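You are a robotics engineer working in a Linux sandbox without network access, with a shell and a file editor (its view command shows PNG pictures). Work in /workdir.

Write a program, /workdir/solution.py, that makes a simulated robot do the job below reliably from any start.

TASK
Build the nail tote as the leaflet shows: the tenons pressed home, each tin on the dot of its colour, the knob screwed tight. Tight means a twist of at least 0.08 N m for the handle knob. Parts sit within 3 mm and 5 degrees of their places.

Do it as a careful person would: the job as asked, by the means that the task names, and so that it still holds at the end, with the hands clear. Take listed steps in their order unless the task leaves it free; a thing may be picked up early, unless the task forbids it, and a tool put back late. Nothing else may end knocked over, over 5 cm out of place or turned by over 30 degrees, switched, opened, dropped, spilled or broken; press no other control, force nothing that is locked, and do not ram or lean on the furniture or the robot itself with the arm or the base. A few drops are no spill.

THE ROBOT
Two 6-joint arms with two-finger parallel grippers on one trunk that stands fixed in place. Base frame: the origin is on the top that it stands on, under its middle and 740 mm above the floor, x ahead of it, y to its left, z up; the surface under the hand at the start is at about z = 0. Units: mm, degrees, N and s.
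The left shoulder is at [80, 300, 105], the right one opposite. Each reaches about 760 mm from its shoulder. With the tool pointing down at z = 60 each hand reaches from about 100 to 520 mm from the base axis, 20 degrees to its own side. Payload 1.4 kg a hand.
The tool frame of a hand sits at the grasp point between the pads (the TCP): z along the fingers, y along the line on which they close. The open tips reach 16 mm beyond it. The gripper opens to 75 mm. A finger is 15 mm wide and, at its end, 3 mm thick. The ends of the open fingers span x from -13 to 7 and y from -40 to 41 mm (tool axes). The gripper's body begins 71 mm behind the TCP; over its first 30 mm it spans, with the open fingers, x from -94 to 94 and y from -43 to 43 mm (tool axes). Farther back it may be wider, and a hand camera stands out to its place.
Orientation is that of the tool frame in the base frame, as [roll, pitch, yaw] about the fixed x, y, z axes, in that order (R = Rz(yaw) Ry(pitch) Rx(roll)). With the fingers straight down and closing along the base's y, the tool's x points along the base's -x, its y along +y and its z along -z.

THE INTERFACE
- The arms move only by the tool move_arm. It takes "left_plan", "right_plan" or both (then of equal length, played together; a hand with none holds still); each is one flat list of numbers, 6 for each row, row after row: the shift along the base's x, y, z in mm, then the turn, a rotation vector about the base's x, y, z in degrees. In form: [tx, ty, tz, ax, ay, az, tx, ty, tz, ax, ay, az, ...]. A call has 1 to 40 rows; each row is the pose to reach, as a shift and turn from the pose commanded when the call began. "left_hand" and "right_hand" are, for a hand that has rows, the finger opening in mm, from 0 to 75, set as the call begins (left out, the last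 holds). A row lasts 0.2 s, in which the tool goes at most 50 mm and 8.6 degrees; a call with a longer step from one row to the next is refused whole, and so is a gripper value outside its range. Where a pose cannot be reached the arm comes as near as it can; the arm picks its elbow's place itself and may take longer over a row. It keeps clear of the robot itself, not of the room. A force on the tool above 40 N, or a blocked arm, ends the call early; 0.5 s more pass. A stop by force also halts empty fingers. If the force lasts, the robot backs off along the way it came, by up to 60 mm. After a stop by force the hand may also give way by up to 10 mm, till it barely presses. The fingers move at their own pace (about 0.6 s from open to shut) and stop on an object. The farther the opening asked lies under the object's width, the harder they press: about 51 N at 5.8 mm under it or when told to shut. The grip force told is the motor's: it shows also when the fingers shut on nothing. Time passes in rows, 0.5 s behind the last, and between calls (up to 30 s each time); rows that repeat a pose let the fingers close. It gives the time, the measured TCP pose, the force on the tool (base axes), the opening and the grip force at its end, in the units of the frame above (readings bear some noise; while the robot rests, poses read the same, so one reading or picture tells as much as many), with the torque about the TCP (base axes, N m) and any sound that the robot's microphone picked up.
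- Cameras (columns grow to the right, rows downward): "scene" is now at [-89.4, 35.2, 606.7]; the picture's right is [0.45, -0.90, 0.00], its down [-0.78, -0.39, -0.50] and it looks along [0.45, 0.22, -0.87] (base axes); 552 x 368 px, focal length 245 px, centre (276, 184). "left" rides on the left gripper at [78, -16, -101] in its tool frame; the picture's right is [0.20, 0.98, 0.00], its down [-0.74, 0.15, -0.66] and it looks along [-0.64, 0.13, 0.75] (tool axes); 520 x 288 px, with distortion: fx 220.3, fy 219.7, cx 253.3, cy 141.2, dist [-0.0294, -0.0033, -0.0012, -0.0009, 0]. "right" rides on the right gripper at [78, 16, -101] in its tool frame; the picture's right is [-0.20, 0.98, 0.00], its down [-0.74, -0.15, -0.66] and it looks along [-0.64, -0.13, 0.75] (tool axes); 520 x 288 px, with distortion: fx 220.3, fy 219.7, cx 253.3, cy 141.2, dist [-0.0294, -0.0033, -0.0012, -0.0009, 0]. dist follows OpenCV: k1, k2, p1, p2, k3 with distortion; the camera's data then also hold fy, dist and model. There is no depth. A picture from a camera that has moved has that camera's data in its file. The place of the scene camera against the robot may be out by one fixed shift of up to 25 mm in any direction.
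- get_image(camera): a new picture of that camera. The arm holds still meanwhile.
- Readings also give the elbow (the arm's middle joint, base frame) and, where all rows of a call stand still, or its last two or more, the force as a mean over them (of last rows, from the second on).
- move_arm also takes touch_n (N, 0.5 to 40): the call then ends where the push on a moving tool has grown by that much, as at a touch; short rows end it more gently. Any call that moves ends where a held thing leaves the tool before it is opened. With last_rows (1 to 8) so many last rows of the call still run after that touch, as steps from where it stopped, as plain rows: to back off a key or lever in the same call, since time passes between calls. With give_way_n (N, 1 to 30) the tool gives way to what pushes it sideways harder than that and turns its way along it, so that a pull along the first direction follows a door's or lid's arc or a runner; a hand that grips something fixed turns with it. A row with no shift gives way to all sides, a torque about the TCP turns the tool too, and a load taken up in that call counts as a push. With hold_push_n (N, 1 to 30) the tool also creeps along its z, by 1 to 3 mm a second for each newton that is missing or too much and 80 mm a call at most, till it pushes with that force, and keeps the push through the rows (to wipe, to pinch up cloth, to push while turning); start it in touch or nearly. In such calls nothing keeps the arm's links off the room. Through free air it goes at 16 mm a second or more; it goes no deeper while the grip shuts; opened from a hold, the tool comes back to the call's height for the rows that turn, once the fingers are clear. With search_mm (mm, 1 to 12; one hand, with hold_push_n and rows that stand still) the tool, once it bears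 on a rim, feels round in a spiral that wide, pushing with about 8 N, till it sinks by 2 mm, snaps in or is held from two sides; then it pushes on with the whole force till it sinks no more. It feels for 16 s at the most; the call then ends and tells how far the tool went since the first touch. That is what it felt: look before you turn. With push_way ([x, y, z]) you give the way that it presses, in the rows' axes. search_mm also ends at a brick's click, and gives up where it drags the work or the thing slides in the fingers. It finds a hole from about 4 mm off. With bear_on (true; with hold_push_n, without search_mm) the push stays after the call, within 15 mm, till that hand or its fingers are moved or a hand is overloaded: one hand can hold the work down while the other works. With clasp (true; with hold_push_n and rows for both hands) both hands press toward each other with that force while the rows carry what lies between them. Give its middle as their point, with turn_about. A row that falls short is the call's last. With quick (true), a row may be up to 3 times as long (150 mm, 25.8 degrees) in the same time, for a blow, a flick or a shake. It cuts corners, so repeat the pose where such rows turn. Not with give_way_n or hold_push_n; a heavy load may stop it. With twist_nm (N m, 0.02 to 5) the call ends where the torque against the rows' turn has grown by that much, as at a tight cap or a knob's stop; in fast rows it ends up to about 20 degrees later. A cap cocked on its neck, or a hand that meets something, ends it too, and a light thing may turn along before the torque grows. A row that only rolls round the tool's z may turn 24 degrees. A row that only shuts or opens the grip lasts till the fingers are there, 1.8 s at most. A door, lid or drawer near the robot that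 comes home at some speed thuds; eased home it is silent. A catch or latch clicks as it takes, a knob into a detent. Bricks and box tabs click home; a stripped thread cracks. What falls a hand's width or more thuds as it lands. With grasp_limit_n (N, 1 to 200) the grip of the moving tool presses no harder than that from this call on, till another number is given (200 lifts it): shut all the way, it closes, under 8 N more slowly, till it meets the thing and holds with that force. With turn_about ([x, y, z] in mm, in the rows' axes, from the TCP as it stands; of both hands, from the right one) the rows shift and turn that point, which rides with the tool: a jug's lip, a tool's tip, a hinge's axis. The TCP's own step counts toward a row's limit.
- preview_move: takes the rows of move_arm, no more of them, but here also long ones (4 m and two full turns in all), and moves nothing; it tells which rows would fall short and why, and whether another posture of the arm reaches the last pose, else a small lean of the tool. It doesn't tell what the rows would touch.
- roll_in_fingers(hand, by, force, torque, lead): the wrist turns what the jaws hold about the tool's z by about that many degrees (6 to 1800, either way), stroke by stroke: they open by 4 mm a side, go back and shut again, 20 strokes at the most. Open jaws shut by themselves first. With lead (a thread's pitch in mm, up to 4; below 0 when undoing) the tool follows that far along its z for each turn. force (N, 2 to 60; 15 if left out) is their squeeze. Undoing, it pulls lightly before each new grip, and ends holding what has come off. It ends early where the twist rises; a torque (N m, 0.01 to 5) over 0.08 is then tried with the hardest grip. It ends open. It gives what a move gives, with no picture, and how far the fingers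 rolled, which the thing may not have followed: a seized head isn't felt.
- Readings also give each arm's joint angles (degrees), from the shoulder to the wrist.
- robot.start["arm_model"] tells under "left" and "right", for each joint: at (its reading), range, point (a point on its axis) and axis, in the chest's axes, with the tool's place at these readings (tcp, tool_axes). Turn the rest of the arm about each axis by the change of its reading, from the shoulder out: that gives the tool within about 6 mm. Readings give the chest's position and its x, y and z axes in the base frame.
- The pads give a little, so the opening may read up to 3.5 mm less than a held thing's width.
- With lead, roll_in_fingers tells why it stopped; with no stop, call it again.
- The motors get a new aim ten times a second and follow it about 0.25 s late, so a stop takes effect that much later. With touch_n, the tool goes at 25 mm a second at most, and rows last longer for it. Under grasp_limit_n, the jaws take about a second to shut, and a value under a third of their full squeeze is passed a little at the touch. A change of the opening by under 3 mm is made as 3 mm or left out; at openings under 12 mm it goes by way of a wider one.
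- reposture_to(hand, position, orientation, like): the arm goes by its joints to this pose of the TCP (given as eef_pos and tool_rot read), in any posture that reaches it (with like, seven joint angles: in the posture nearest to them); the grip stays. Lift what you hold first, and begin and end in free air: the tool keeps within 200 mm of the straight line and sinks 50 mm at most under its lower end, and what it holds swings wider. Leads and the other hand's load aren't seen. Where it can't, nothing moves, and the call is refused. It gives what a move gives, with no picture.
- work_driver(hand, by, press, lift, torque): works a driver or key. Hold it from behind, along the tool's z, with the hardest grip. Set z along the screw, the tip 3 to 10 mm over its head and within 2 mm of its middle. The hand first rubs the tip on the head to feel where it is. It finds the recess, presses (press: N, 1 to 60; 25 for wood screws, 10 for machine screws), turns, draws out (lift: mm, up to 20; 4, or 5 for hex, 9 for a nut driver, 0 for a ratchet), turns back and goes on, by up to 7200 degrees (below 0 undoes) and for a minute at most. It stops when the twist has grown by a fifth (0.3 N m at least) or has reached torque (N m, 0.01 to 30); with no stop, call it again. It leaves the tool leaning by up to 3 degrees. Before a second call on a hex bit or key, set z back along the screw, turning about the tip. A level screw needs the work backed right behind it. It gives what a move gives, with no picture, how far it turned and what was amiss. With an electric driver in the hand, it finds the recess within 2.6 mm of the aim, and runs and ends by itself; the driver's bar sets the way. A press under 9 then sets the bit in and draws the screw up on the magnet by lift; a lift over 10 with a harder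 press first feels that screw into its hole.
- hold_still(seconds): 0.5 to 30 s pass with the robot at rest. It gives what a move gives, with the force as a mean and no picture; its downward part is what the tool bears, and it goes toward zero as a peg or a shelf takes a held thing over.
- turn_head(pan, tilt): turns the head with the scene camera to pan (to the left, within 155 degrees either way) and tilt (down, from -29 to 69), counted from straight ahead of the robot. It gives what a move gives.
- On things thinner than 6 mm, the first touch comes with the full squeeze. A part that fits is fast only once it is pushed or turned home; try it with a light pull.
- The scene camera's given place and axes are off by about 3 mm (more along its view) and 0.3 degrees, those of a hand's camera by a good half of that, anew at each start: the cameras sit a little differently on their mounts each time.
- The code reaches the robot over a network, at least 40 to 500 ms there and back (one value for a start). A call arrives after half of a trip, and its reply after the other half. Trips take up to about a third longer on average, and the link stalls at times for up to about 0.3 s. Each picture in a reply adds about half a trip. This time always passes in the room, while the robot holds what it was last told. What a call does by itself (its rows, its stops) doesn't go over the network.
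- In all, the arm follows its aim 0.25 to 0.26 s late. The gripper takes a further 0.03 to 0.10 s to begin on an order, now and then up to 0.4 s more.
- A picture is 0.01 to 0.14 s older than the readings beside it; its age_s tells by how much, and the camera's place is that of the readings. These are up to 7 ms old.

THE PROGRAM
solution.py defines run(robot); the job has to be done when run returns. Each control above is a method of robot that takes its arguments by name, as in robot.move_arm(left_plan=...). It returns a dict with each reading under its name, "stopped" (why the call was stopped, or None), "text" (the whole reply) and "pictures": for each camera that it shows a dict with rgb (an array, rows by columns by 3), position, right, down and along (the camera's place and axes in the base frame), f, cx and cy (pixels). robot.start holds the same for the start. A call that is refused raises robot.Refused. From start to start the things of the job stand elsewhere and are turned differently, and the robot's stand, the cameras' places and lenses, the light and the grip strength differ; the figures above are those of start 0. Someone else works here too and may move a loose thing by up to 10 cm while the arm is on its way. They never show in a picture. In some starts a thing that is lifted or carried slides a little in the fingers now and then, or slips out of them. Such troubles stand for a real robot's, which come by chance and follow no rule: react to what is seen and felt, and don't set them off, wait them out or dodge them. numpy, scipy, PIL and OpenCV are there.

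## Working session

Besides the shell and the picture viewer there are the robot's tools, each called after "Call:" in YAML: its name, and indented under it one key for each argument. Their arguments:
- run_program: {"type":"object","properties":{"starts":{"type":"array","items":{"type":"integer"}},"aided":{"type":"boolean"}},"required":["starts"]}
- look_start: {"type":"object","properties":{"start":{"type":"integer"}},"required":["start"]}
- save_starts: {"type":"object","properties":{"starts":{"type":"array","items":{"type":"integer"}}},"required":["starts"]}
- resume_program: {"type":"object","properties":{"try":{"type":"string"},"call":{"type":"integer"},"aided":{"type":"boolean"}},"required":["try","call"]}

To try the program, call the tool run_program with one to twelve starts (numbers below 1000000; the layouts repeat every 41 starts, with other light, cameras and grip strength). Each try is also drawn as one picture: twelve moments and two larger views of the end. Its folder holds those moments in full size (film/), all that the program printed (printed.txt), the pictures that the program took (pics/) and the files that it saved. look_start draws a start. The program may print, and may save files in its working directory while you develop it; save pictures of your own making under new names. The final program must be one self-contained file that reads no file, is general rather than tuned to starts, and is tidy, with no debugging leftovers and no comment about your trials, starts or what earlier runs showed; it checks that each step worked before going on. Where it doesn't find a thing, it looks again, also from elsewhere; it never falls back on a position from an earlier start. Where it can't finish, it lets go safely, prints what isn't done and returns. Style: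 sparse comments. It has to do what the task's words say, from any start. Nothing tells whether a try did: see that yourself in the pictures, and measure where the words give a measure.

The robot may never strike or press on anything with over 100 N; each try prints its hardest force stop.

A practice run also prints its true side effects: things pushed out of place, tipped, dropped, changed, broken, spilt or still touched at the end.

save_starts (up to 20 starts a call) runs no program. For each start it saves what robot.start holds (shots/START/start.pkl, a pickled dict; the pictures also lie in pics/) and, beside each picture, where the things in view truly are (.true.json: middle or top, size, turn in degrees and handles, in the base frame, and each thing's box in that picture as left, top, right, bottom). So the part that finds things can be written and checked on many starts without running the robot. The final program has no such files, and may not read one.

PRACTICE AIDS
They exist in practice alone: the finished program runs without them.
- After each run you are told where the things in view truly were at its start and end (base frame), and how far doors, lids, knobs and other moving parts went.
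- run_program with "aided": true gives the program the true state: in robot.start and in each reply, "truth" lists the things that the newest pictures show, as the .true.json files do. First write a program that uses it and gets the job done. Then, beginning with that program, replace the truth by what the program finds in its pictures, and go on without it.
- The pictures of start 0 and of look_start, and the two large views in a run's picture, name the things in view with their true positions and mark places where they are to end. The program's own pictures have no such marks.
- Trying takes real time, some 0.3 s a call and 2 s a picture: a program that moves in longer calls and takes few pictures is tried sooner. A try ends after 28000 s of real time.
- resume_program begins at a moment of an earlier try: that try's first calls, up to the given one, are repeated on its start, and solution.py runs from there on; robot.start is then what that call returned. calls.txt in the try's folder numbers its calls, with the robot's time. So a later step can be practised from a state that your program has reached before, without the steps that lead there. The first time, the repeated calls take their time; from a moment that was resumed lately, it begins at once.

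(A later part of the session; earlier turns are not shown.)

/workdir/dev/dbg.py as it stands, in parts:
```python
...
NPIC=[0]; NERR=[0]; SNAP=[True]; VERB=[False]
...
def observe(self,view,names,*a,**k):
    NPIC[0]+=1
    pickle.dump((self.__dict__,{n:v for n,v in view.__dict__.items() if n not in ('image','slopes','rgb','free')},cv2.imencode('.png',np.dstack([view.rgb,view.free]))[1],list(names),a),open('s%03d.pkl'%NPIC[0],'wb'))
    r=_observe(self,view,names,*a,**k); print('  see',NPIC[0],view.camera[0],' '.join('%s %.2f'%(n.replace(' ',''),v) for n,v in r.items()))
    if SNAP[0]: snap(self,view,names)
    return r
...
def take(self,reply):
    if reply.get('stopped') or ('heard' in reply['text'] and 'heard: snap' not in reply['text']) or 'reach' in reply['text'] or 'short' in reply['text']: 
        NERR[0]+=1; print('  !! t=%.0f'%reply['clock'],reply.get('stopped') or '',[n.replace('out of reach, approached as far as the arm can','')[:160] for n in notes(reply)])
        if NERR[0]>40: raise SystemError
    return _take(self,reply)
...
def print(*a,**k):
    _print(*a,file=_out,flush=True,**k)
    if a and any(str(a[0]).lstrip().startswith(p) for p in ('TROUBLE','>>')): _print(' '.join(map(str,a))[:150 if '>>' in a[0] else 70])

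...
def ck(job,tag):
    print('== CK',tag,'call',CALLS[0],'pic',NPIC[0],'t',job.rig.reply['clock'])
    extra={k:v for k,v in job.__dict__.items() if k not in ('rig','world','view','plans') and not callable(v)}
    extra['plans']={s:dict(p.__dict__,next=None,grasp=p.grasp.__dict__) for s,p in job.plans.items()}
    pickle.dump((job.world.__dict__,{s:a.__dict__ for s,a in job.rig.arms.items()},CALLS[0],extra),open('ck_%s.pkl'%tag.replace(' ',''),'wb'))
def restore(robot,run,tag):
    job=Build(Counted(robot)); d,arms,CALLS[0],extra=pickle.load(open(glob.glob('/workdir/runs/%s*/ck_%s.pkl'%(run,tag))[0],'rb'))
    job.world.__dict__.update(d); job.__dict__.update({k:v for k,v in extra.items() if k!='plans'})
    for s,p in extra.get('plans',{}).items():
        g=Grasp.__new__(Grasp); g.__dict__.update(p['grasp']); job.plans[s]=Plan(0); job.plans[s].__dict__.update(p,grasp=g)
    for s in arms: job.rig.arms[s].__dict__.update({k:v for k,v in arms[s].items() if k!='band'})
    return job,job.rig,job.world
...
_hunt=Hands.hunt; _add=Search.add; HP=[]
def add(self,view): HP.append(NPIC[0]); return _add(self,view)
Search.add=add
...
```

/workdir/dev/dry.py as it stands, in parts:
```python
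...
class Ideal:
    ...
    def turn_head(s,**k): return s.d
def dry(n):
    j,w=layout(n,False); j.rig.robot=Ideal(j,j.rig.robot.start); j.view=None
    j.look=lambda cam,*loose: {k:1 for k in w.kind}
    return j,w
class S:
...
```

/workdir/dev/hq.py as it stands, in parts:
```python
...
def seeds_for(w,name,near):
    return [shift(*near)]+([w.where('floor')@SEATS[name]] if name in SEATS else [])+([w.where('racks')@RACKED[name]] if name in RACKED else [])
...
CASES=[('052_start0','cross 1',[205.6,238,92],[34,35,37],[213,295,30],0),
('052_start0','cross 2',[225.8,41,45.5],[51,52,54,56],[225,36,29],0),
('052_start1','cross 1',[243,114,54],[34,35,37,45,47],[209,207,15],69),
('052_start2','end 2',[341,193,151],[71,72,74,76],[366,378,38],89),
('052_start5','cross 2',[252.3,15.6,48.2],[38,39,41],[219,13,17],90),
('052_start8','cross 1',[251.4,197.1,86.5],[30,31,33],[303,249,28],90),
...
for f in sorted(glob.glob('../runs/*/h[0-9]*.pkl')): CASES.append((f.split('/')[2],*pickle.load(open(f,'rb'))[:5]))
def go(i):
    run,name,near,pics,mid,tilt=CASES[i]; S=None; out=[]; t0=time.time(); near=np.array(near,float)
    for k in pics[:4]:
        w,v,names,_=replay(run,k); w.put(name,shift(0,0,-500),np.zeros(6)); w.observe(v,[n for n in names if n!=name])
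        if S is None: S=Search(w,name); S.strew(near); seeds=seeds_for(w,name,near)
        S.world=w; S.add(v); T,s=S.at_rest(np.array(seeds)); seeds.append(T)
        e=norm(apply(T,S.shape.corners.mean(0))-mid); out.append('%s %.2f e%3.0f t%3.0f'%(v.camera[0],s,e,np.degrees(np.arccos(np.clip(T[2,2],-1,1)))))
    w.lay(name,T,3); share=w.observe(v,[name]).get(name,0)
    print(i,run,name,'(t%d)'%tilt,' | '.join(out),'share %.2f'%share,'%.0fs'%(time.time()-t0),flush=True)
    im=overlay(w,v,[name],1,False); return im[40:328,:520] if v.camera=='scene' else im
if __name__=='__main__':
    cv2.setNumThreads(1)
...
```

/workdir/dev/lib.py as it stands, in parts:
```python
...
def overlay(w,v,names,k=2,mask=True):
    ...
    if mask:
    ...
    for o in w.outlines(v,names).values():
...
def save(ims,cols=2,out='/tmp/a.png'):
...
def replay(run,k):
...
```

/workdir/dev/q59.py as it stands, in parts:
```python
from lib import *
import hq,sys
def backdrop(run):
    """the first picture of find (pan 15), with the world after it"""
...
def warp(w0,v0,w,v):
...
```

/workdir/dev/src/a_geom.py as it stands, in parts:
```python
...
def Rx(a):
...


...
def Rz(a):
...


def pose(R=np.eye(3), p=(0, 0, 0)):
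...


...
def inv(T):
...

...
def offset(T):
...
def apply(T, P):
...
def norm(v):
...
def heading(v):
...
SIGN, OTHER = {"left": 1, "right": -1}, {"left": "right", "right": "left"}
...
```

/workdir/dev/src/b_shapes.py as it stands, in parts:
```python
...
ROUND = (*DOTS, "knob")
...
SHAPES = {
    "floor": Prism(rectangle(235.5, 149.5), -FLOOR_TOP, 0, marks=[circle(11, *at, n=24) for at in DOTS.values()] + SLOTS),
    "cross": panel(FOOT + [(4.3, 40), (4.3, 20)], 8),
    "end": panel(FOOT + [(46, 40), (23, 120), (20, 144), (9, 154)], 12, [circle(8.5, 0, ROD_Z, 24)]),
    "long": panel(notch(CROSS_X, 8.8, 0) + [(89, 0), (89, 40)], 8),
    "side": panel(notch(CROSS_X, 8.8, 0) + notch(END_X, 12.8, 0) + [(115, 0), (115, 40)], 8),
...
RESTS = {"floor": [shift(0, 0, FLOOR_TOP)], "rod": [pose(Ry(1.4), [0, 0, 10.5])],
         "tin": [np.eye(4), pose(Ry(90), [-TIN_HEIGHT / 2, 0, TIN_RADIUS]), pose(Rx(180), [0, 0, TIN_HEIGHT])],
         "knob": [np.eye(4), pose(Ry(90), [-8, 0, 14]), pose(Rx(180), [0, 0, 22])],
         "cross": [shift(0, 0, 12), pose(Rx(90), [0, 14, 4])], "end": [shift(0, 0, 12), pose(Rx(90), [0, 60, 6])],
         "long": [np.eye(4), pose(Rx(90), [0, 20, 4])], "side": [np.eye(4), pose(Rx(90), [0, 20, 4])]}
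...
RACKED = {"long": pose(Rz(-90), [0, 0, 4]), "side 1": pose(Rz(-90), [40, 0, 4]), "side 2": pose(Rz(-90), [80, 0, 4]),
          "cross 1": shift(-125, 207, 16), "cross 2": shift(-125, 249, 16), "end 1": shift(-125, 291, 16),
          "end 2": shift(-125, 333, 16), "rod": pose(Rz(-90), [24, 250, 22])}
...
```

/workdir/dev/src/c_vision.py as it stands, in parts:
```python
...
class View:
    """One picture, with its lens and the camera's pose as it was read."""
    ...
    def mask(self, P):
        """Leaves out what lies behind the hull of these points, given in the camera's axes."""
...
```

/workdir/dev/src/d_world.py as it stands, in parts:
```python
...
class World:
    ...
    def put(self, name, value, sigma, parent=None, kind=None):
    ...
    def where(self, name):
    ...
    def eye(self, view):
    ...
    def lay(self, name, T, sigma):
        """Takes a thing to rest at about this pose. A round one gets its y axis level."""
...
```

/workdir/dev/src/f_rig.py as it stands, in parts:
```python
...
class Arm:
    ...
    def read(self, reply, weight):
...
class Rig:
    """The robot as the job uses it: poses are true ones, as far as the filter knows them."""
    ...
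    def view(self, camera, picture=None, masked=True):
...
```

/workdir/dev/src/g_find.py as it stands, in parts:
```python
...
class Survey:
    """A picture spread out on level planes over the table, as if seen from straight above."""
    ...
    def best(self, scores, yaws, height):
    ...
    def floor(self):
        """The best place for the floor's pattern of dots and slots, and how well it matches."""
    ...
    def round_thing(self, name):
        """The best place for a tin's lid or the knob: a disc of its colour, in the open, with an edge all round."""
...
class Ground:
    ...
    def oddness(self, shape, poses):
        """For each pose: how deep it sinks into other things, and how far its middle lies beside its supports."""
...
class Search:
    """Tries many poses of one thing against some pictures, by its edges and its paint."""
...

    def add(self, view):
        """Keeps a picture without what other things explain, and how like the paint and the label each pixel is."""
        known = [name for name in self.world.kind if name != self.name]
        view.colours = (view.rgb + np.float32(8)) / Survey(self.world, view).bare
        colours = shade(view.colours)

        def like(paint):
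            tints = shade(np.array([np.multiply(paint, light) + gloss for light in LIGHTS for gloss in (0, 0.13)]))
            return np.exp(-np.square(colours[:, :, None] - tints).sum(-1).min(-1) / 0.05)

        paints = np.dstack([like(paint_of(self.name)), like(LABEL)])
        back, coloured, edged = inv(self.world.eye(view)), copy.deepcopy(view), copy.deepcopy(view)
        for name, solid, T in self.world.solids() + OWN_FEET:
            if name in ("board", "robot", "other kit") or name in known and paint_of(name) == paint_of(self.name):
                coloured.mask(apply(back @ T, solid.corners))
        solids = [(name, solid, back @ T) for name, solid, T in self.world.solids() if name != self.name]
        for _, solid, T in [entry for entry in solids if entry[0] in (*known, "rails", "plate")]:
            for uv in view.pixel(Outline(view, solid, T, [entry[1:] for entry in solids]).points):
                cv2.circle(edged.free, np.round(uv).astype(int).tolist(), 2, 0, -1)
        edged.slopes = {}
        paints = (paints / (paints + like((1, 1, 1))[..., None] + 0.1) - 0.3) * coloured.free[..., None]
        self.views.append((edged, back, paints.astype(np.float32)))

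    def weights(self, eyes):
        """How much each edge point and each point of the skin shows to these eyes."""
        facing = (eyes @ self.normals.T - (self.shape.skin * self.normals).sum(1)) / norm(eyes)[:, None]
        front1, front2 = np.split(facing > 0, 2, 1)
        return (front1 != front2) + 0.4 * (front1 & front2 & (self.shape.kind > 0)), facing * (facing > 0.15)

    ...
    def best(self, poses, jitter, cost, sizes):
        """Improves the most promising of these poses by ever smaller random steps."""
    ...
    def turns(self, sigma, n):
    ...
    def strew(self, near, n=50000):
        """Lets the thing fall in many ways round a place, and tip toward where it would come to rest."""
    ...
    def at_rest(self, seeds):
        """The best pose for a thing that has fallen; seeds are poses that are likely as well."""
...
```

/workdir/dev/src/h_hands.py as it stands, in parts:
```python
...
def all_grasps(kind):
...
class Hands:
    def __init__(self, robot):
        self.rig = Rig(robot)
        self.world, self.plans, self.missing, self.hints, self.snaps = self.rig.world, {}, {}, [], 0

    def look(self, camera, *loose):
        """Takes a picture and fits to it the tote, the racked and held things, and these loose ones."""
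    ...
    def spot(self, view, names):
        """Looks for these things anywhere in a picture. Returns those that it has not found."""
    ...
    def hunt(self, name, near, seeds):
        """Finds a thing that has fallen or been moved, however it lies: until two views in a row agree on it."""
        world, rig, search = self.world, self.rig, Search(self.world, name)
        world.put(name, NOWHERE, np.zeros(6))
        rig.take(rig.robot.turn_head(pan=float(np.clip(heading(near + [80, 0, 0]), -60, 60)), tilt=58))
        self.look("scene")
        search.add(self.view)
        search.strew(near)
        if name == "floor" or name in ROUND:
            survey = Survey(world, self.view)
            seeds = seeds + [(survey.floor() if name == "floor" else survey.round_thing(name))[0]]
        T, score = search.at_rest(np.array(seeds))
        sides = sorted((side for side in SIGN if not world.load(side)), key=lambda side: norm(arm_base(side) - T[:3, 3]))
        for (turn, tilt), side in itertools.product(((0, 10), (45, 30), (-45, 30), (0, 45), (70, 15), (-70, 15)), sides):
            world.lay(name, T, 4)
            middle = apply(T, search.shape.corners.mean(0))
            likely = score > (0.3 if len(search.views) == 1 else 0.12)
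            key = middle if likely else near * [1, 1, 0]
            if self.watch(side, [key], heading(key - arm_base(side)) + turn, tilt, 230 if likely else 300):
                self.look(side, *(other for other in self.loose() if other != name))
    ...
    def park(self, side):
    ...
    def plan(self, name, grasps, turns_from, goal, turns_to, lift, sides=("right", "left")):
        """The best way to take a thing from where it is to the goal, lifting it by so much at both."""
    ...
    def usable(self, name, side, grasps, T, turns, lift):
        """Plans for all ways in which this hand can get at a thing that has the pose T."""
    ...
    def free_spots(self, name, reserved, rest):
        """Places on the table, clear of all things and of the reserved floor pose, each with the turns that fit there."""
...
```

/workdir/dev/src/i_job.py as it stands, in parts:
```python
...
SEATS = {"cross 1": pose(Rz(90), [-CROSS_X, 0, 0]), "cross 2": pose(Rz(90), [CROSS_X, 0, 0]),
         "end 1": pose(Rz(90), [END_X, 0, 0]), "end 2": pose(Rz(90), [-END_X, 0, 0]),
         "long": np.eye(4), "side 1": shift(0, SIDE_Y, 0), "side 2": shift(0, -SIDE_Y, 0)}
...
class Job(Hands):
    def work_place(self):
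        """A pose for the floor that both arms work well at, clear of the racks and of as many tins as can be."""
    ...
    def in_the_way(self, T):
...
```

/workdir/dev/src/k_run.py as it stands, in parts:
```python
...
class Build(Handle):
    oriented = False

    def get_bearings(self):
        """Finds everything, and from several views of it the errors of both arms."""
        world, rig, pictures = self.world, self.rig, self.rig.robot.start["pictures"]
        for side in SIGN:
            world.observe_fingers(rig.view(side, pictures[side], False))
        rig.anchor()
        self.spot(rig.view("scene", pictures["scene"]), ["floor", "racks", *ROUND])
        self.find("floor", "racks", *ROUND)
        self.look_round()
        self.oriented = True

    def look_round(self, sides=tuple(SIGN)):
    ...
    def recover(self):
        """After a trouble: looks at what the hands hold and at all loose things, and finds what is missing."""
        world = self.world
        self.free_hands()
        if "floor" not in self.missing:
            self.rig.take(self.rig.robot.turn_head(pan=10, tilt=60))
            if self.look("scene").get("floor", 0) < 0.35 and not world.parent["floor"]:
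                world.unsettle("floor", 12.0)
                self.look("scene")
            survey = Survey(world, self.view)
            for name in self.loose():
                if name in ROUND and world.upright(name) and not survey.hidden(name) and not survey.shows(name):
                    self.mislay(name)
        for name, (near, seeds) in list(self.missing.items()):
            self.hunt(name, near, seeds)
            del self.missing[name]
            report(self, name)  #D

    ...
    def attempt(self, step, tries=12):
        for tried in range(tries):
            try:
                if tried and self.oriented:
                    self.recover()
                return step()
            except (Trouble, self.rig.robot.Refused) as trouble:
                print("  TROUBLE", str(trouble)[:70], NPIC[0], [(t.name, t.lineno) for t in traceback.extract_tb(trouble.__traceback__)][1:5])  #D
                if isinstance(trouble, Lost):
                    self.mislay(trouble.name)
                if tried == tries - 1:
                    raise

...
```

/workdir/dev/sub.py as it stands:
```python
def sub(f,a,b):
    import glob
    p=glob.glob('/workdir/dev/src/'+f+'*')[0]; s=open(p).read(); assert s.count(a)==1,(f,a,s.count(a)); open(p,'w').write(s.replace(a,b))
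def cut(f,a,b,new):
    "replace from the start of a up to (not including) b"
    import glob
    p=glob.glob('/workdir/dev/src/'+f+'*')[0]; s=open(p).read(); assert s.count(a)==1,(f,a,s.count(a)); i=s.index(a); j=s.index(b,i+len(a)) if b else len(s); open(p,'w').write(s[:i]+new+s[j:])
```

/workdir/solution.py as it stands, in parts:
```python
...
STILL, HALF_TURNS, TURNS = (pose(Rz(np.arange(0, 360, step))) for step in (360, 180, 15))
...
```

View /tmp/a.png

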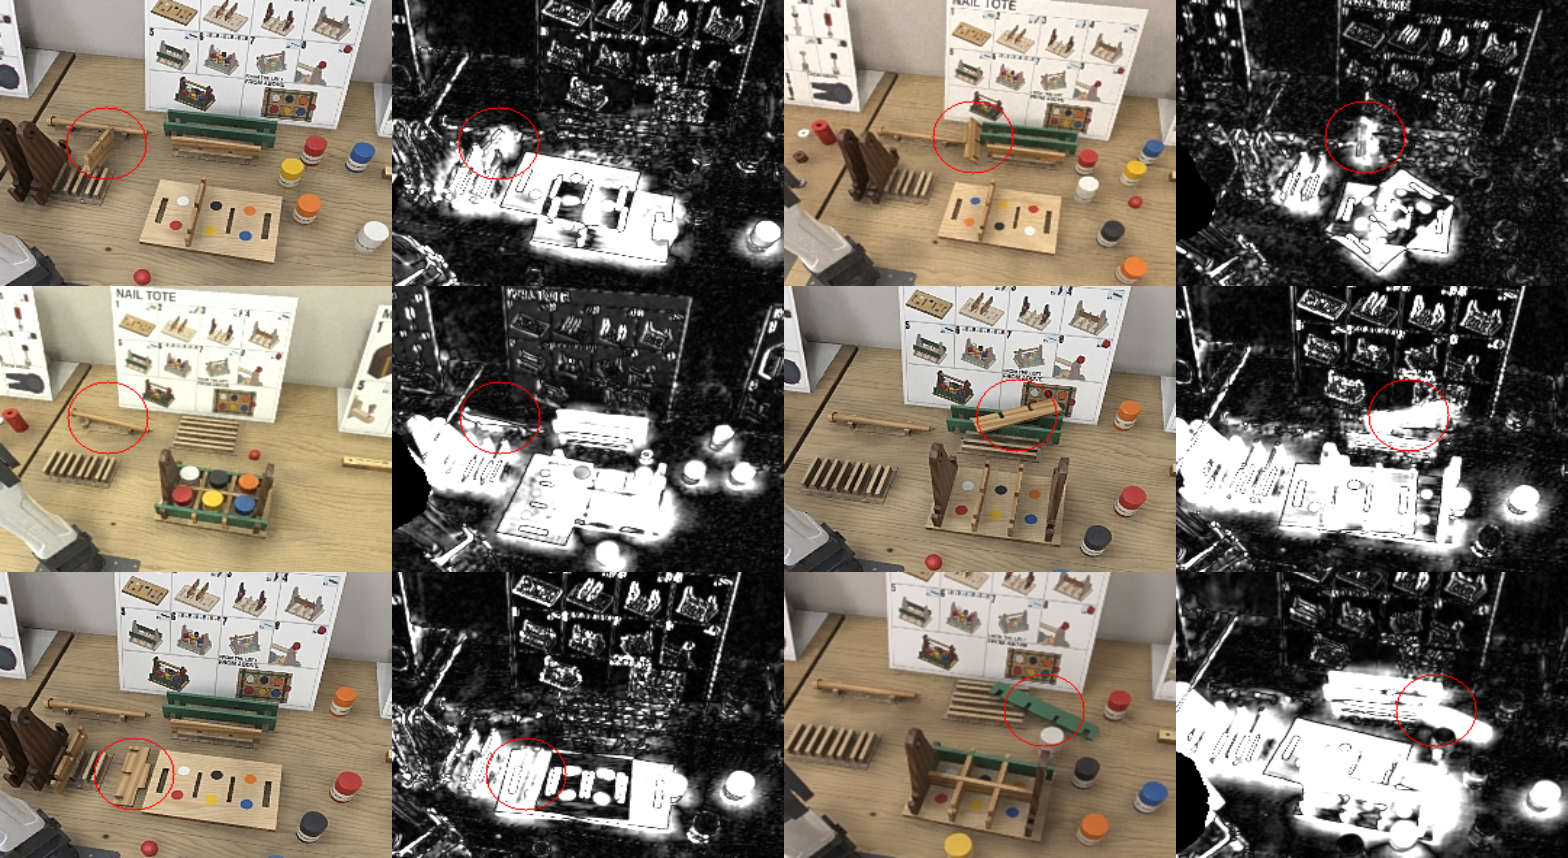

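```bash
cd /workdir/dev; cat > _e.py <<'E'
from sub import *
sub('g_find','    def add(self, view):\n','    def add(self, view, backdrop=None):\n')
sub('g_find','''        self.views.append((edged, back, paints.astype(np.float32)))
''','''        if backdrop:
            paints += 0.8 * self.change(view, *backdrop)[..., None]
        self.views.append((edged, back, paints.astype(np.float32)))

    def change(self, view, old, places):
        """Above 0 where a picture differs from an earlier one for no known reason, below 0 where it is the same."""
        step = cv2.GaussianBlur(np.log((view.rgb + 8.0) / (old.rgb + 8.0)), (0, 0), 0.8)
        known, back = copy.deepcopy(view), inv(self.world.eye(view))
        for name, before in places.items():
            now, corners = back @ self.world.where(name), SHAPES[self.world.kind[name]].corners
            if norm(apply(now, corners) - apply(before, corners)).max() > 10:
                for T in (before, now)[:2 - (name == self.name)]:
                    known.mask(apply(T, corners))
        return (np.minimum(norm(step - np.median(step, (0, 1))) / 0.25, 1) - 0.5) * known.free * old.free
''')
sub('h_hands','''        rig.take(rig.robot.turn_head(pan=float(np.clip(heading(near + [80, 0, 0]), -60, 60)), tilt=58))
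        self.look("scene")
        search.add(self.view)
        search.strew(near)
        if name == "floor" or name in ROUND:
            survey = Survey(world, self.view)
            seeds = seeds + [(survey.floor() if name == "floor" else survey.round_thing(name))[0]]
''','''        self.look("scene")
        search.add(self.view, self.backdrop if name in RACKED else None)
        search.strew(near)
        if name not in RACKED:
            survey = Survey(world, self.view)
            seeds = seeds + [(survey.floor() if name == "floor" else survey.round_thing(name))[0]]
''')
sub('h_hands','world, rig, search = self.world, self.rig, Search(self.world, name)','world, search = self.world, Search(self.world, name)')
sub('k_run','''            self.rig.take(self.rig.robot.turn_head(pan=10, tilt=60))
''','')
sub('k_run','''        self.oriented = True
''','''        rig.take(rig.robot.turn_head(pan=10, tilt=60))
        self.look("scene", *ROUND)
        self.backdrop = self.view, {name: inv(world.eye(self.view)) @ world.where(name) for name in world.kind}
''')
sub('k_run','''    oriented = False

''','')
sub('k_run','if tried and self.oriented:','if tried and self.backdrop:')
sub('h_hands','''        self.rig = Rig(robot)
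''','''        self.rig, self.backdrop = Rig(robot), None
''')
s=open('dbg.py').read()
s=s.replace("def add(self,view): HP.append(NPIC[0]); return _add(self,view)","def add(self,view,*a): HP.append(NPIC[0]); return _add(self,view,*a)")
s=s.replace("('rig','world','view','plans') and","('rig','world','view','plans','backdrop') and")
s=s.replace("    extra['plans']=","    if job.backdrop: extra['bd']=({k:v for k,v in job.backdrop[0].__dict__.items() if k not in ('image','slopes')},job.backdrop[1])\n    extra['plans']=")
s=s.replace("    for s,p in extra.get('plans'","    if 'bd' in extra: v=View.__new__(View); v.__dict__.update(extra['bd'][0]); job.backdrop=v,extra['bd'][1]\n    for s,p in extra.get('plans'")
open('dbg.py','w').write(s)
s=open('hq.py').read()
s=s.replace("S.world=w; S.add(v); T,s","S.world=w; S.add(v,bd(run,w,v) if v.camera=='scene' and name in RACKED and not os.environ.get('NOBD') else None); T,s")
s=s.replace("def go(i):","""def bd(run,w,v):
    import q59
    w0,v0=q59.backdrop(run); old=copy.deepcopy(v); old.rgb,old.free=q59.warp(w0,v0,w,v)
    return old,{n:inv(v.read@w0.value['scene'])@inv(w0.value['head'])@w0.where(n) for n in w0.kind}
def go(i):""")
s=s.replace("    for k in pics[:4]:","    if replay(run,pics[0]-1)[1].camera=='scene' and name in RACKED: pics=[pics[0]-1]+list(pics[1:])\n    for k in pics[:4]:")
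open('hq.py','w').write(s)
E
python3 _e.py; grep -n "oriented" src/*.py *.py | head; sed -i 's/^import hq,sys/import sys/; s/^  ims=\[\]/  import hq; ims=[]/' q59.py; time OMP_NUM_THREADS=1 python3 hq.py '[23,71,83,32,6,9,0,1,2,3,4,5,13,14,15,16,30,31,37,69]'
```

```text
_e.py:36:sub('k_run','''        self.oriented = True
_e.py:41:sub('k_run','''    oriented = False
_e.py:44:sub('k_run','if tried and self.oriented:','if tried and self.backdrop:')
dry2.py:6:    j.park('left'); j.park('right'); j.oriented=True
dry3.py:5:    j.park('left'); j.park('right'); j.oriented=True
23 053_start1 cross 2 (t22) s 0.25 e 20 t 20 | l 0.25 e 19 t 20 | r 0.25 e 22 t 21 | l 0.24 e 23 t 22 share 0.49 47s
71 053_start8 cross 2 (t138) s 0.34 e 20 t 27 | l 0.27 e 18 t 11 | r 0.17 e 13 t 13 | l 0.14 e101 t 90 share 0.00 48s
32 053_start10 long (t90) s 0.57 e  2 t 90 | l 0.45 e  1 t 90 | r 0.47 e  1 t 90 share 0.70 33s
6 052_start10 cross 1 (t90) s 0.37 e  3 t 90 | l 0.42 e  0 t 90 | r 0.42 e  1 t 90 share 0.61 31s
9 049_start16 side 2 (t93) s 0.77 e  3 t 97 | l 0.76 e  3 t 93 | r 0.71 e  3 t 93 share 0.45 35s
83 053_start9 rod (t93) s 0.34 e 47 t136 | l 0.32 e 59 t141 | r 0.24 e177 t 23 | l 0.21 e177 t 23 share 0.48 104s
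0 052_start0 cross 1 (t0) s 0.21 e 25 t  2 | l 0.25 e  2 t  2 | r 0.28 e  1 t  1 share 0.71 31s
1 052_start0 cross 2 (t0) s 0.18 e 34 t 11 | l 0.17 e 44 t  0 | r 0.16 e 44 t  0 | l 0.15 e 43 t  0 share 0.56 47s
2 052_start1 cross 1 (t69) s 0.36 e 21 t 14 | l 0.32 e  5 t 65 | r 0.31 e  4 t 69 | l 0.32 e  4 t 67 share 0.49 47s
4 052_start5 cross 2 (t90) s 0.30 e  1 t 90 | l 0.35 e  3 t 90 | r 0.42 e  2 t 90 share 0.64 30s
3 052_start2 end 2 (t89) s 0.53 e  6 t 90 | l 0.50 e  3 t 89 | r 0.35 e  3 t 89 | l 0.27 e  4 t 89 share 0.50 58s
5 052_start8 cross 1 (t90) s 0.32 e  3 t 90 | l 0.42 e  3 t 90 | r 0.41 e  1 t 90 share 0.61 31s
13 046_start4 end 2 (t90) s 0.31 e  8 t 90 | l 0.38 e  8 t 90 | l 0.32 e  9 t 90 share 0.49 36s
14 047_start16 floor (t0) s 1.00 e 11 t  0 | l 0.97 e 12 t  0 | l 0.91 e 12 t  0 share 0.73 56s
15 047_start16 floor (t0) s 1.00 e 12 t  0 | l 0.98 e 12 t  0 | l 0.92 e 12 t  0 share 0.74 54s
16 047_start25 end 1 (t90) s 0.44 e  7 t 90 | l 0.45 e  8 t 90 | l 0.49 e  8 t 90 share 0.66 37s
30 053_start10 end 1 (t96) s 0.43 e  4 t 90 | l 0.52 e  2 t 95 | r 0.52 e  2 t 95 share 0.56 36s
31 053_start10 end 2 (t0) s 0.39 e  0 t  0 | l 0.37 e  0 t  0 | r 0.46 e  1 t  0 share 0.59 38s
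37 053_start10 side 1 (t90) s 0.45 e  1 t 90 | l 0.53 e  1 t 90 | r 0.53 e  1 t 90 share 0.65 35s
69 053_start7 floor (t0) s 0.89 e 18 t  0 | l 0.83 e 19 t  0 | r 0.76 e 18 t  0 share 0.91 56s
real	7m52.388s
user	13m54.839s
sys	0m34.244s
```

```bash
cd /workdir/dev; sed -i 's/j.oriented=True/j.backdrop=True/' dry2.py dry3.py; cat > q60.py <<'E'
from lib import *
import hq,sys
from multiprocessing import Pool
def go(i):
    run,name,near,pics,mid,tilt=hq.CASES[i]; S=None; near=np.array(near,float); V=[]
    if replay(run,pics[0]-1)[1].camera=='scene': pics=[pics[0]-1]+list(pics[1:])
    for k in pics[:3]:
        w,v,names,_=replay(run,k); w.put(name,NOWHERE,np.zeros(6)); w.observe(v,[n for n in names if n!=name])
        if S is None: S=Search(w,name); S.strew(near)
        S.world=w; S.add(v,hq.bd(run,w,v) if v.camera=='scene' else None); V.append((w,v))
    T,s=S.at_rest(np.array(hq.seeds_for(w,name,near))); print(i,s,offset(T),mid); ims=[]
    for w,v in V:
        w.lay(name,T,3); im=overlay(w,v,[name],2 if v.camera=='scene' else 1,False); ims.append(im[130:418,290:810] if v.camera=='scene' else im)
    p=cv2.resize(np.clip(S.views[0][2][...,0]*150+110,0,255).astype(np.uint8),None,fx=2,fy=2)[130:418,290:810]
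    return ims[:2]+[np.dstack([p]*3)]
if __name__=='__main__':
    cv2.setNumThreads(1)
    with Pool(2) as p: save(sum(p.map(go,eval(sys.argv[1]),1),[]),3)
E
OMP_NUM_THREADS=1 python3 q60.py '[1,83]'
```

```text
1 0.15637139572172387 [ 183.3    44.79   25.35    0.      0.   -178.19] [225, 36, 29]
83 0.23398102741596766 [351.89 523.58  14.02  -2.01   2.23 168.03] [466.0, 386.0, 26.0]
```

View /tmp/a.png

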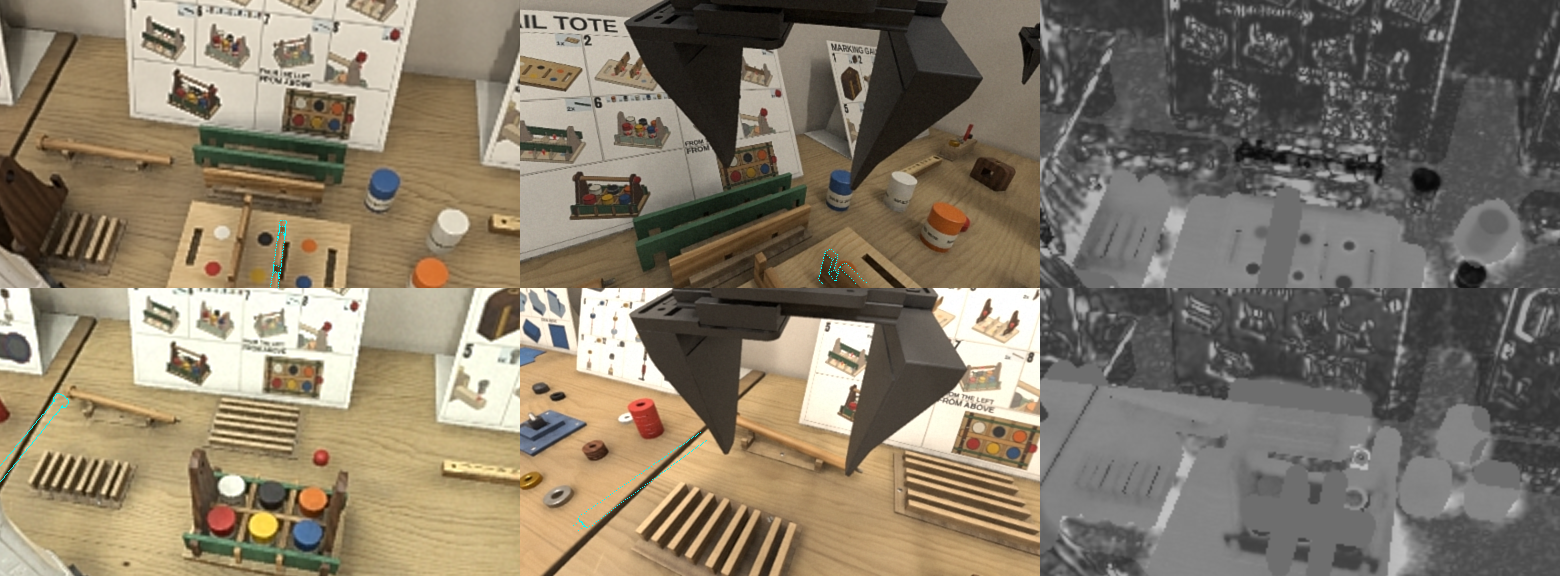

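```bash
cd /workdir/dev; cat > _e.py <<'E'
from sub import *
cut('g_find','        known, back = copy.deepcopy(view), inv(self.world.eye(view))','    def weights','''        step = np.minimum(norm(step - np.median(step, (0, 1))) / 0.25, 1) - 0.5
        own, others, back = copy.deepcopy(view), copy.deepcopy(view), inv(self.world.eye(view))
        own.mask(apply(places[self.name], self.shape.points))
        for name, before in places.items():
            ends = [apply(T, SHAPES[self.world.kind[name]].points) for T in (before, back @ self.world.where(name))]
            if name != self.name and norm(ends[1] - ends[0]).max() > 10:
                for P in ends:
                    others.mask(P)
        return np.minimum(step, others.free) * own.free * old.free

''')
E
python3 _e.py; OMP_NUM_THREADS=1 python3 q60.py '[71,83]'
```

```text
83 0.23369944803561676 [349.79 521.97  14.32  -1.71   3.44 168.08] [466.0, 386.0, 26.0]
```

View /tmp/a.png

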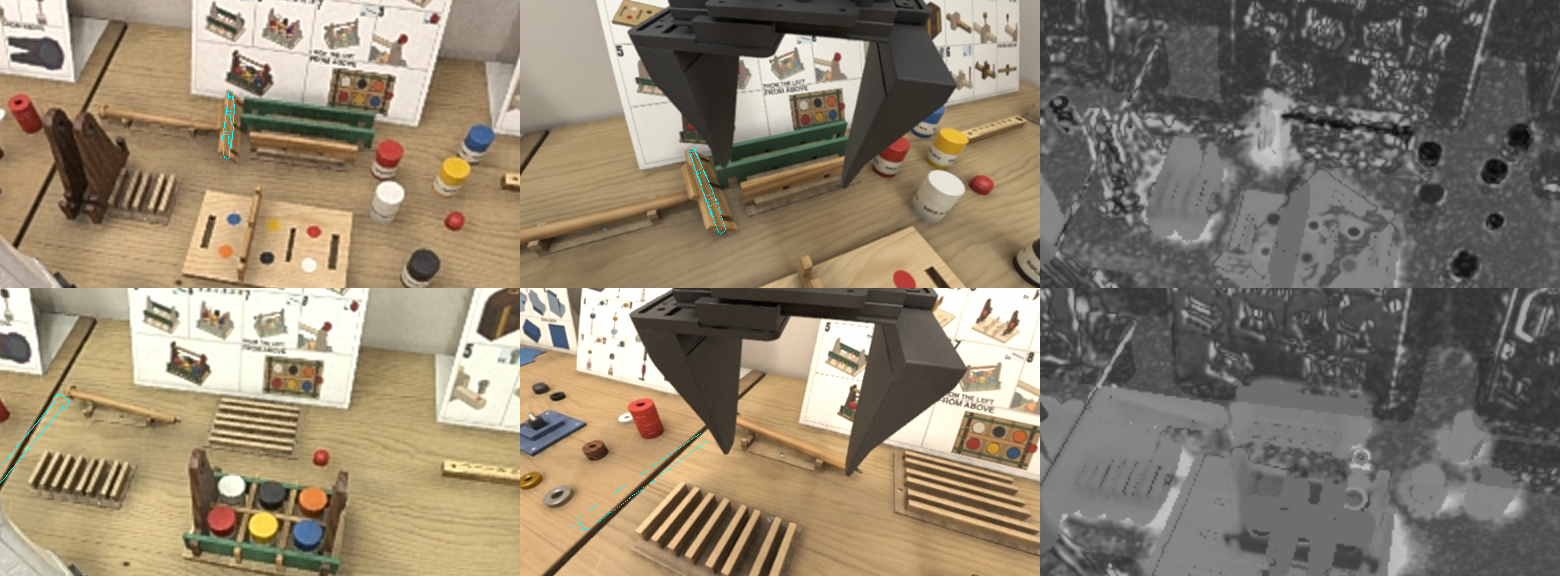

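```bash
cd /workdir/dev; cat > q61.py <<'E'
from lib import *
import hq,sys
run,name,near,pics,mid,tilt=hq.CASES[83]; S=None; near=np.array(near,float); V=[]; print(pics,near)
for k in [pics[0]-1]+list(pics[1:4]):
    w,v,names,_=replay(run,k); w.put(name,NOWHERE,np.zeros(6)); w.observe(v,[n for n in names if n!=name])
    if S is None: S=Search(w,name); S.strew(near,2000)
    S.world=w; S.add(v); V.append((w,v))
r=S.random
def jit(p,s): return pose(S.turns([0,5*s,5*s],len(p))@p[:,:3,:3],p[:,:3,3]+r.normal(size=(len(p),3))*6*s)
T0=w.where('racks')@RACKED['rod']; P=np.array([T0]*20000); P[:,:3,:3]=Rz(r.normal(size=20000)*10)@Rx(r.normal(size=20000)*6)@P[:,:3,:3]; P[:,:3,3]+=r.normal(size=(20000,3))*[15,20,5]
def jit(p,s): return pose(S.turns([5*s]*3,len(p))@p[:,:3,:3],p[:,:3,3]+r.normal(size=(len(p),3))*6*s)
T,s=S.best(P,jit,lambda p:0,(1,.8,.6,.4,.3,.2,.1)); print(s,T[:3,3],T[:3,0],T0[:3,3],S.ground.oddness(S.shape,T[None]))
ims=[]
for w,v in V:
    w.lay(name,T,3); im=overlay(w,v,[name],3 if v.camera=='scene' else 1,False); ims.append(im[220:508,400:920] if v.camera=='scene' else im)
save(ims,2)
E
OMP_NUM_THREADS=1 python3 q61.py
```

```text
[289, 290, 292, 294, 296, 298, 300, 302, 304, 306, 308, 310, 312] [373.69 350.53 123.91]
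0.28118164157765474 [490.37 395.75 -16.29] [ 0.17 -0.89 -0.42] [447.06 377.88  21.9 ] (array([8.66]), array([0.]))
```

View /tmp/a.png

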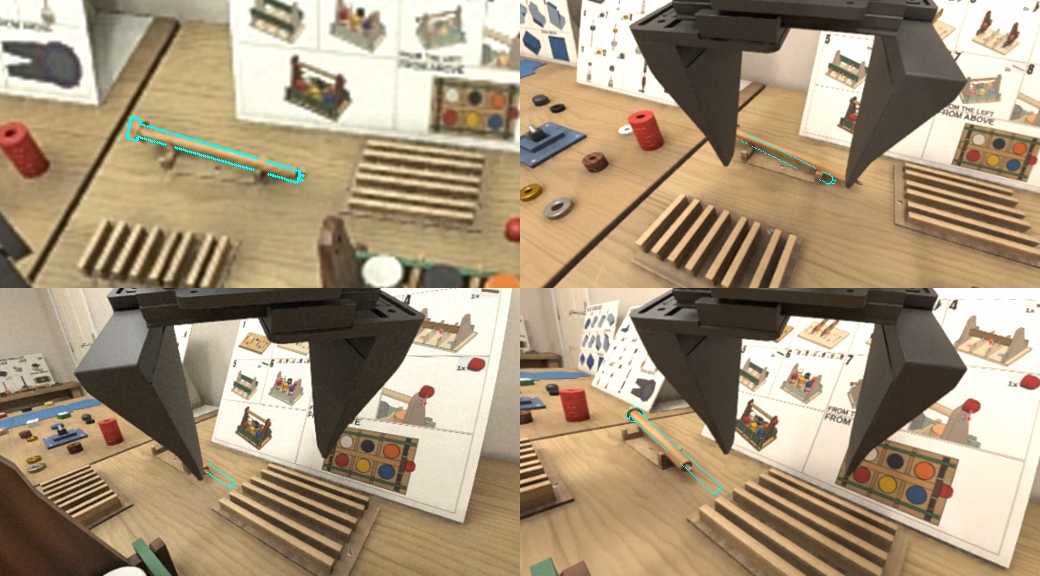

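```bash
cd /workdir/dev; export OMP_NUM_THREADS=1; (timeout 500 python3 dry.py 15 7 25 13 2>&1 | cut -c1-250) & (head -20 dry2.py | cut -c1-160; timeout 400 python3 dry2.py 2>&1 | tail -12 | cut -c1-200); wait
```

```text
from dry import *
import collections
rng=np.random.default_rng(int(sys.argv[1])); res=collections.defaultdict(list)
for trial in range(int(sys.argv[2])):
    n=rng.integers(30); j,w=dry(n); name=sys.argv[3:][trial%len(sys.argv[3:])].replace('_',' '); LOG.clear(); kind=w.kind[name]
    j.park('left'); j.park('right'); j.backdrop=True
    place=j.work_place()
    for k in j.in_the_way(place): w.value[k]=next(j.free_spots(k,place,0))[0]
    w.value['floor']=place
    for k in SEATS:
        if k==name: break
        w.put(k,SEATS[k],[1]*6,'floor')
    if name in ('rod','knob'):
        for k in DOTS: w.put(k,shift(*DOTS[k],0),[1]*6,'floor')
    a=w.where(name)[:2,3]; w.put(name,shift(0,0,-500),[1]*6); room=Room(w,'left',without=(name,'right'))
    for _ in range(1000):
        rest=RESTS[kind][min(1,len(RESTS[kind])-1) if rng.random()<.85 else -1]; xy=a+(place[:2,3]-a)*rng.random()+rng.normal(size=2)*45
        T=pose(Rz(rng.uniform(0,360)),[*xy,0])@rest
        for z in (0,14,24,54)[:4 if kind in THICK else 1]:
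            if room.spare(apply(raised(T,z),SHAPES[kind].points)).min()>-.6: break
Traceback (most recent call last):
  File "/workdir/dev/dry2.py", line 3, in <module>
    rng=np.random.default_rng(int(sys.argv[1])); res=collections.defaultdict(list)
                                  ~~~~~~~~^^^
IndexError: list index out of range
15 t=940 cpu 24 picks 22 previews 46
7 t=937 cpu 22 picks 22 previews 50
25 t=908 cpu 23 picks 21 previews 74
13 t=801 cpu 17 picks 18 previews 28
```

```bash
cd /workdir/dev; export OMP_NUM_THREADS=1; sed -n 21,40p dry2.py | cut -c1-220; (timeout 550 python3 dry2.py 1 24 white blue red knob rod 2>&1 | tail -12 | cut -c1-220) & (timeout 550 python3 dry2.py 2 14 cross_1 end_1 long side_2 cross_2 2>&1 | tail -12 | cut -c1-220); wait
```

```text
        else: continue
        break
    w.put(name,raised(T,z),[1]*6); t0=time.time()
    planner={'tin':lambda:j.plan_tin(name),'knob':j.plan_knob,'rod':lambda:j.plan_rod([(-36, 180), (-25, 180)], ROD_HALFWAY, 40)}.get(kind,lambda:j.plan_panel(name))
    try: j.attempt(lambda:j.make_handy(name,planner,{'tin':6,'knob':6,'rod':2}.get(kind,0)),3); e=planner().ease
    except Trouble as t: e=-99
    print(n,name,xy.round(),z,'yaw %.0f'%heading(T[:,0]),'ease %.1f'%e,'cpu %.0f'%(time.time()-t0),[l.split()[3 if ' ' in name else 2][0]+l.split()[4 if ' ' in name else 3] for l in LOG if 'aside' in l],*[l[:60] for l in
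    if e<0:
        like=LIKE_POSES.get(kind,HALF_TURNS); here=w.where(name); out=[]
        for g in all_grasps(kind):
            p=j.plan(name,[g],like,here,like,(65,65))
            if p.ease>-2: out.append('%s%.0f@%.0f/%.0f'%(p.side[0],p.ease,g.G[2,3],np.degrees(np.arccos(-g.G[2,2]))*np.sign(-g.G[2,0])))
        print('    tilt %.0f'%np.degrees(np.arccos(here[2,2])),'picks',*out,'| spots',[len(list(j.free_spots(name,place,r))) for r in range(min(2,len(RESTS[kind])))])
24 rod [429. 223.] 0 yaw -132 ease 8.9 cpu 2 ['l7.7']
14 white [ 234. -113.] 0 yaw -60 ease 11.9 cpu 1 ['r8.7']
27 blue [413.  59.] 0 yaw 108 ease 12.2 cpu 6 ['r15.3', 'l4.0']
10 red [ 353. -107.] 0 yaw 49 ease 12.2 cpu 4 ['l10.3', 'r3.3']
25 knob [ 14. 108.] 0 yaw 152 ease 23.1 cpu 1 ['l10.0']
16 rod [333. 259.] 0 yaw -161 ease 8.9 cpu 0 []
10 white [60. 75.] 0 yaw 104 ease 12.2 cpu 2 ['l2.2']
27 blue [446. 105.] 0 yaw -85 ease 12.2 cpu 5 ['l3.3', 'r6.5']
18 red [369.  10.] 0 yaw -158 ease -2.8 cpu 6 []
    tilt 90 picks l-0@61/15 r-1@61/-10 r-1@61/-30 r-1@60/50 r-0@29/0 r-0@29/0 r0@29/90 l4@29/90 | spots [50, 50]
21 knob [175.  40.] 0 yaw -90 ease -95.5 cpu 0 []
    tilt 90 picks l-0@5/-130 | spots [50, 50]
    tilt 90 picks l4@20/0 l4@20/0 l3@20/90 l3@20/90 l4@20/-90 l4@20/-90 l4@20/-90 l4@20/-90 l3@20/-90 l3@20/-90 l4@20/-90 l4@20/-90 l4@20/0 l4@20/0 r3@20/90 r3@20/90 l4@20/-90 l4@20/-90 l4@20/-90 l4@20/-90 l3@20/-90 l3@2
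7 end 1 [204. 185.] 14 yaw -59 ease -2.5 cpu 20 []
    tilt 90 picks l3@20/90 l3@20/90 r3@20/-90 r3@20/-90 l9@20/0 l9@20/0 l9@20/0 l9@20/0 l7@20/90 l7@20/90 l7@20/90 l7@20/90 l12@20/-90 l12@20/-90 l11@20/-90 l11@20/-90 l2@20/-90 l3@20/-90 l1@20/-90 l3@20/-90 | spots [44,
3 long [370.  82.] 54 yaw 147 ease -24.7 cpu 26 []
    tilt 90 picks l1@20/-90 l1@20/-90 l29@20/-90 l27@20/-90 l38@20/-90 l38@20/-90 l-2@20/-90 l-2@20/-90 l-1@20/-90 l-1@20/-90 l24@20/-90 l24@20/-90 l39@20/-90 l39@20/-90 l2@20/-90 l2@20/-90 l9@20/-90 l9@20/-90 l9@20/-90 
10 side 2 [418.  82.] 24 yaw -60 ease -0.9 cpu 28 []
    tilt 90 picks l-1@39/8 r-1@39/40 l16@20/0 l22@20/0 l22@20/0 l28@20/0 l5@20/90 l9@20/90 l11@20/90 l18@20/90 l12@20/90 l8@20/90 l20@20/90 l23@20/90 l18@20/0 l12@20/0 l30@20/0 l30@20/0 l23@20/90 l11@20/90 l34@20/90 l30@
5 cross 2 [173. 206.] 0 yaw -179 ease -1.0 cpu 39 []
    tilt 90 picks l-1@35/30 l-1@35/0 l-2@35/0 l-0@20/0 l-0@20/0 l-0@20/0 l-0@20/0 l-1@20/-90 l-1@20/-90 l-1@20/-90 l-1@20/-90 l9@20/-90 l9@20/-90 l-0@20/-90 l1@20/-90 l9@20/-90 l9@20/-90 l9@20/-90 l9@20/-90 l7@20/-90 l7@
13 cross 1 [297. 142.] 14 yaw -13 ease -4.1 cpu 33 []
    tilt 90 picks l2@20/0 l5@20/0 l7@20/0 l5@20/90 l6@20/90 l11@20/90 l12@20/90 r-0@20/-90 r-0@20/-90 l4@20/0 l4@20/0 l3@20/90 l3@20/90 l4@20/-90 l4@20/-90 r-1@20/-90 r-1@20/-90 l4@14/0 l4@14/0 l3@14/90 l3@14/90 l0@14/-9
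28 end 1 [281. 173.] 54 yaw 107 ease -208.2 cpu 24 []
```

```bash
cd /workdir/dev; export OMP_NUM_THREADS=1; cat > q62.py <<'E'
from dry import *
j,w=dry(18); name='red'; j.park('left'); j.park('right'); j.backdrop=True
place=j.work_place()
for k in j.in_the_way(place): w.value[k]=next(j.free_spots(k,place,0))[0]
w.value['floor']=place
for k in SEATS: w.put(k,SEATS[k],[1]*6,'floor')
for x in (365,369,373):
  w.put(name,pose(Rz(-158),[x,10,0])@RESTS['tin'][1],[1]*6); here=w.where(name)
  U=[p for s in SIGN for p in j.usable(name,s,all_grasps('tin'),here,TURNS,65)]; print(x,place[:2,3],w.value['racks'][:2,3],[(p.side,round(p.ease,1),p.grasp.width,p.grasp.openings) for p in U][:6])
  gs=list({id(p.grasp):p.grasp for p in U}.values())
  if gs: print([(tuple(spot[:2,3].astype(int).tolist()),round(j.plan(name,gs,TURNS,spot,turns,(65,65)).ease,1)) for spot,turns in j.free_spots(name,place,1)][:12])
E
python3 q62.py
```

```text
365 [255.  85.] [435. 140.] [('right', np.float64(3.1), 58.0, (67.0, 67.0))]
[((100, -100), np.float64(-4.9)), ((300, -120), np.float64(-3.9)), ((160, -200), np.float64(-3.9)), ((320, -120), np.float64(-7.2)), ((140, -160), np.float64(-3.9)), ((140, -140), np.float64(-4.6)), ((60, -120), np.float64(-8.4)), ((160, -180), np.float64(-4.2)), ((120, -80), np.float64(-13.8)), ((80, -80), np.float64(-26.2)), ((300, -300), np.float64(-3.9)), ((320, -300), np.float64(-3.9))]
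369 [255.  85.] [435. 140.] [('left', np.float64(3.8), 58.0, (67.0, 67.0)), ('left', np.float64(1.3), 58.0, (67.0, 67.0)), ('right', np.float64(3.1), 58.0, (74.0, 67.0))]
[((100, -100), np.float64(-4.9)), ((300, -120), np.float64(-0.0)), ((160, -200), np.float64(-2.0)), ((320, -120), np.float64(-7.2)), ((140, -160), np.float64(-1.8)), ((140, -140), np.float64(-4.6)), ((60, -120), np.float64(-8.4)), ((160, -180), np.float64(-4.2)), ((120, -80), np.float64(-13.8)), ((80, -80), np.float64(-26.2)), ((300, -300), np.float64(-0.0)), ((320, -300), np.float64(-0.5))]
373 [255.  85.] [435. 140.] [('left', np.float64(5.2), 58.0, (74.0, 67.0)), ('left', np.float64(3.0), 58.0, (74.0, 67.0)), ('left', np.float64(10.4), 58.0, (67.0, 67.0)), ('left', np.float64(5.2), 58.0, (67.0, 67.0)), ('right', np.float64(1.0), 58.0, (74.0, 67.0))]
[((100, -100), np.float64(-4.9)), ((300, -120), np.float64(-0.0)), ((160, -200), np.float64(-2.0)), ((320, -120), np.float64(-7.2)), ((140, -160), np.float64(-1.8)), ((140, -140), np.float64(-4.6)), ((60, -120), np.float64(-8.4)), ((160, -180), np.float64(-4.2)), ((120, -80), np.float64(-13.8)), ((80, -80), np.float64(-26.2)), ((300, -300), np.float64(-0.0)), ((320, -300), np.float64(-0.5))]
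```

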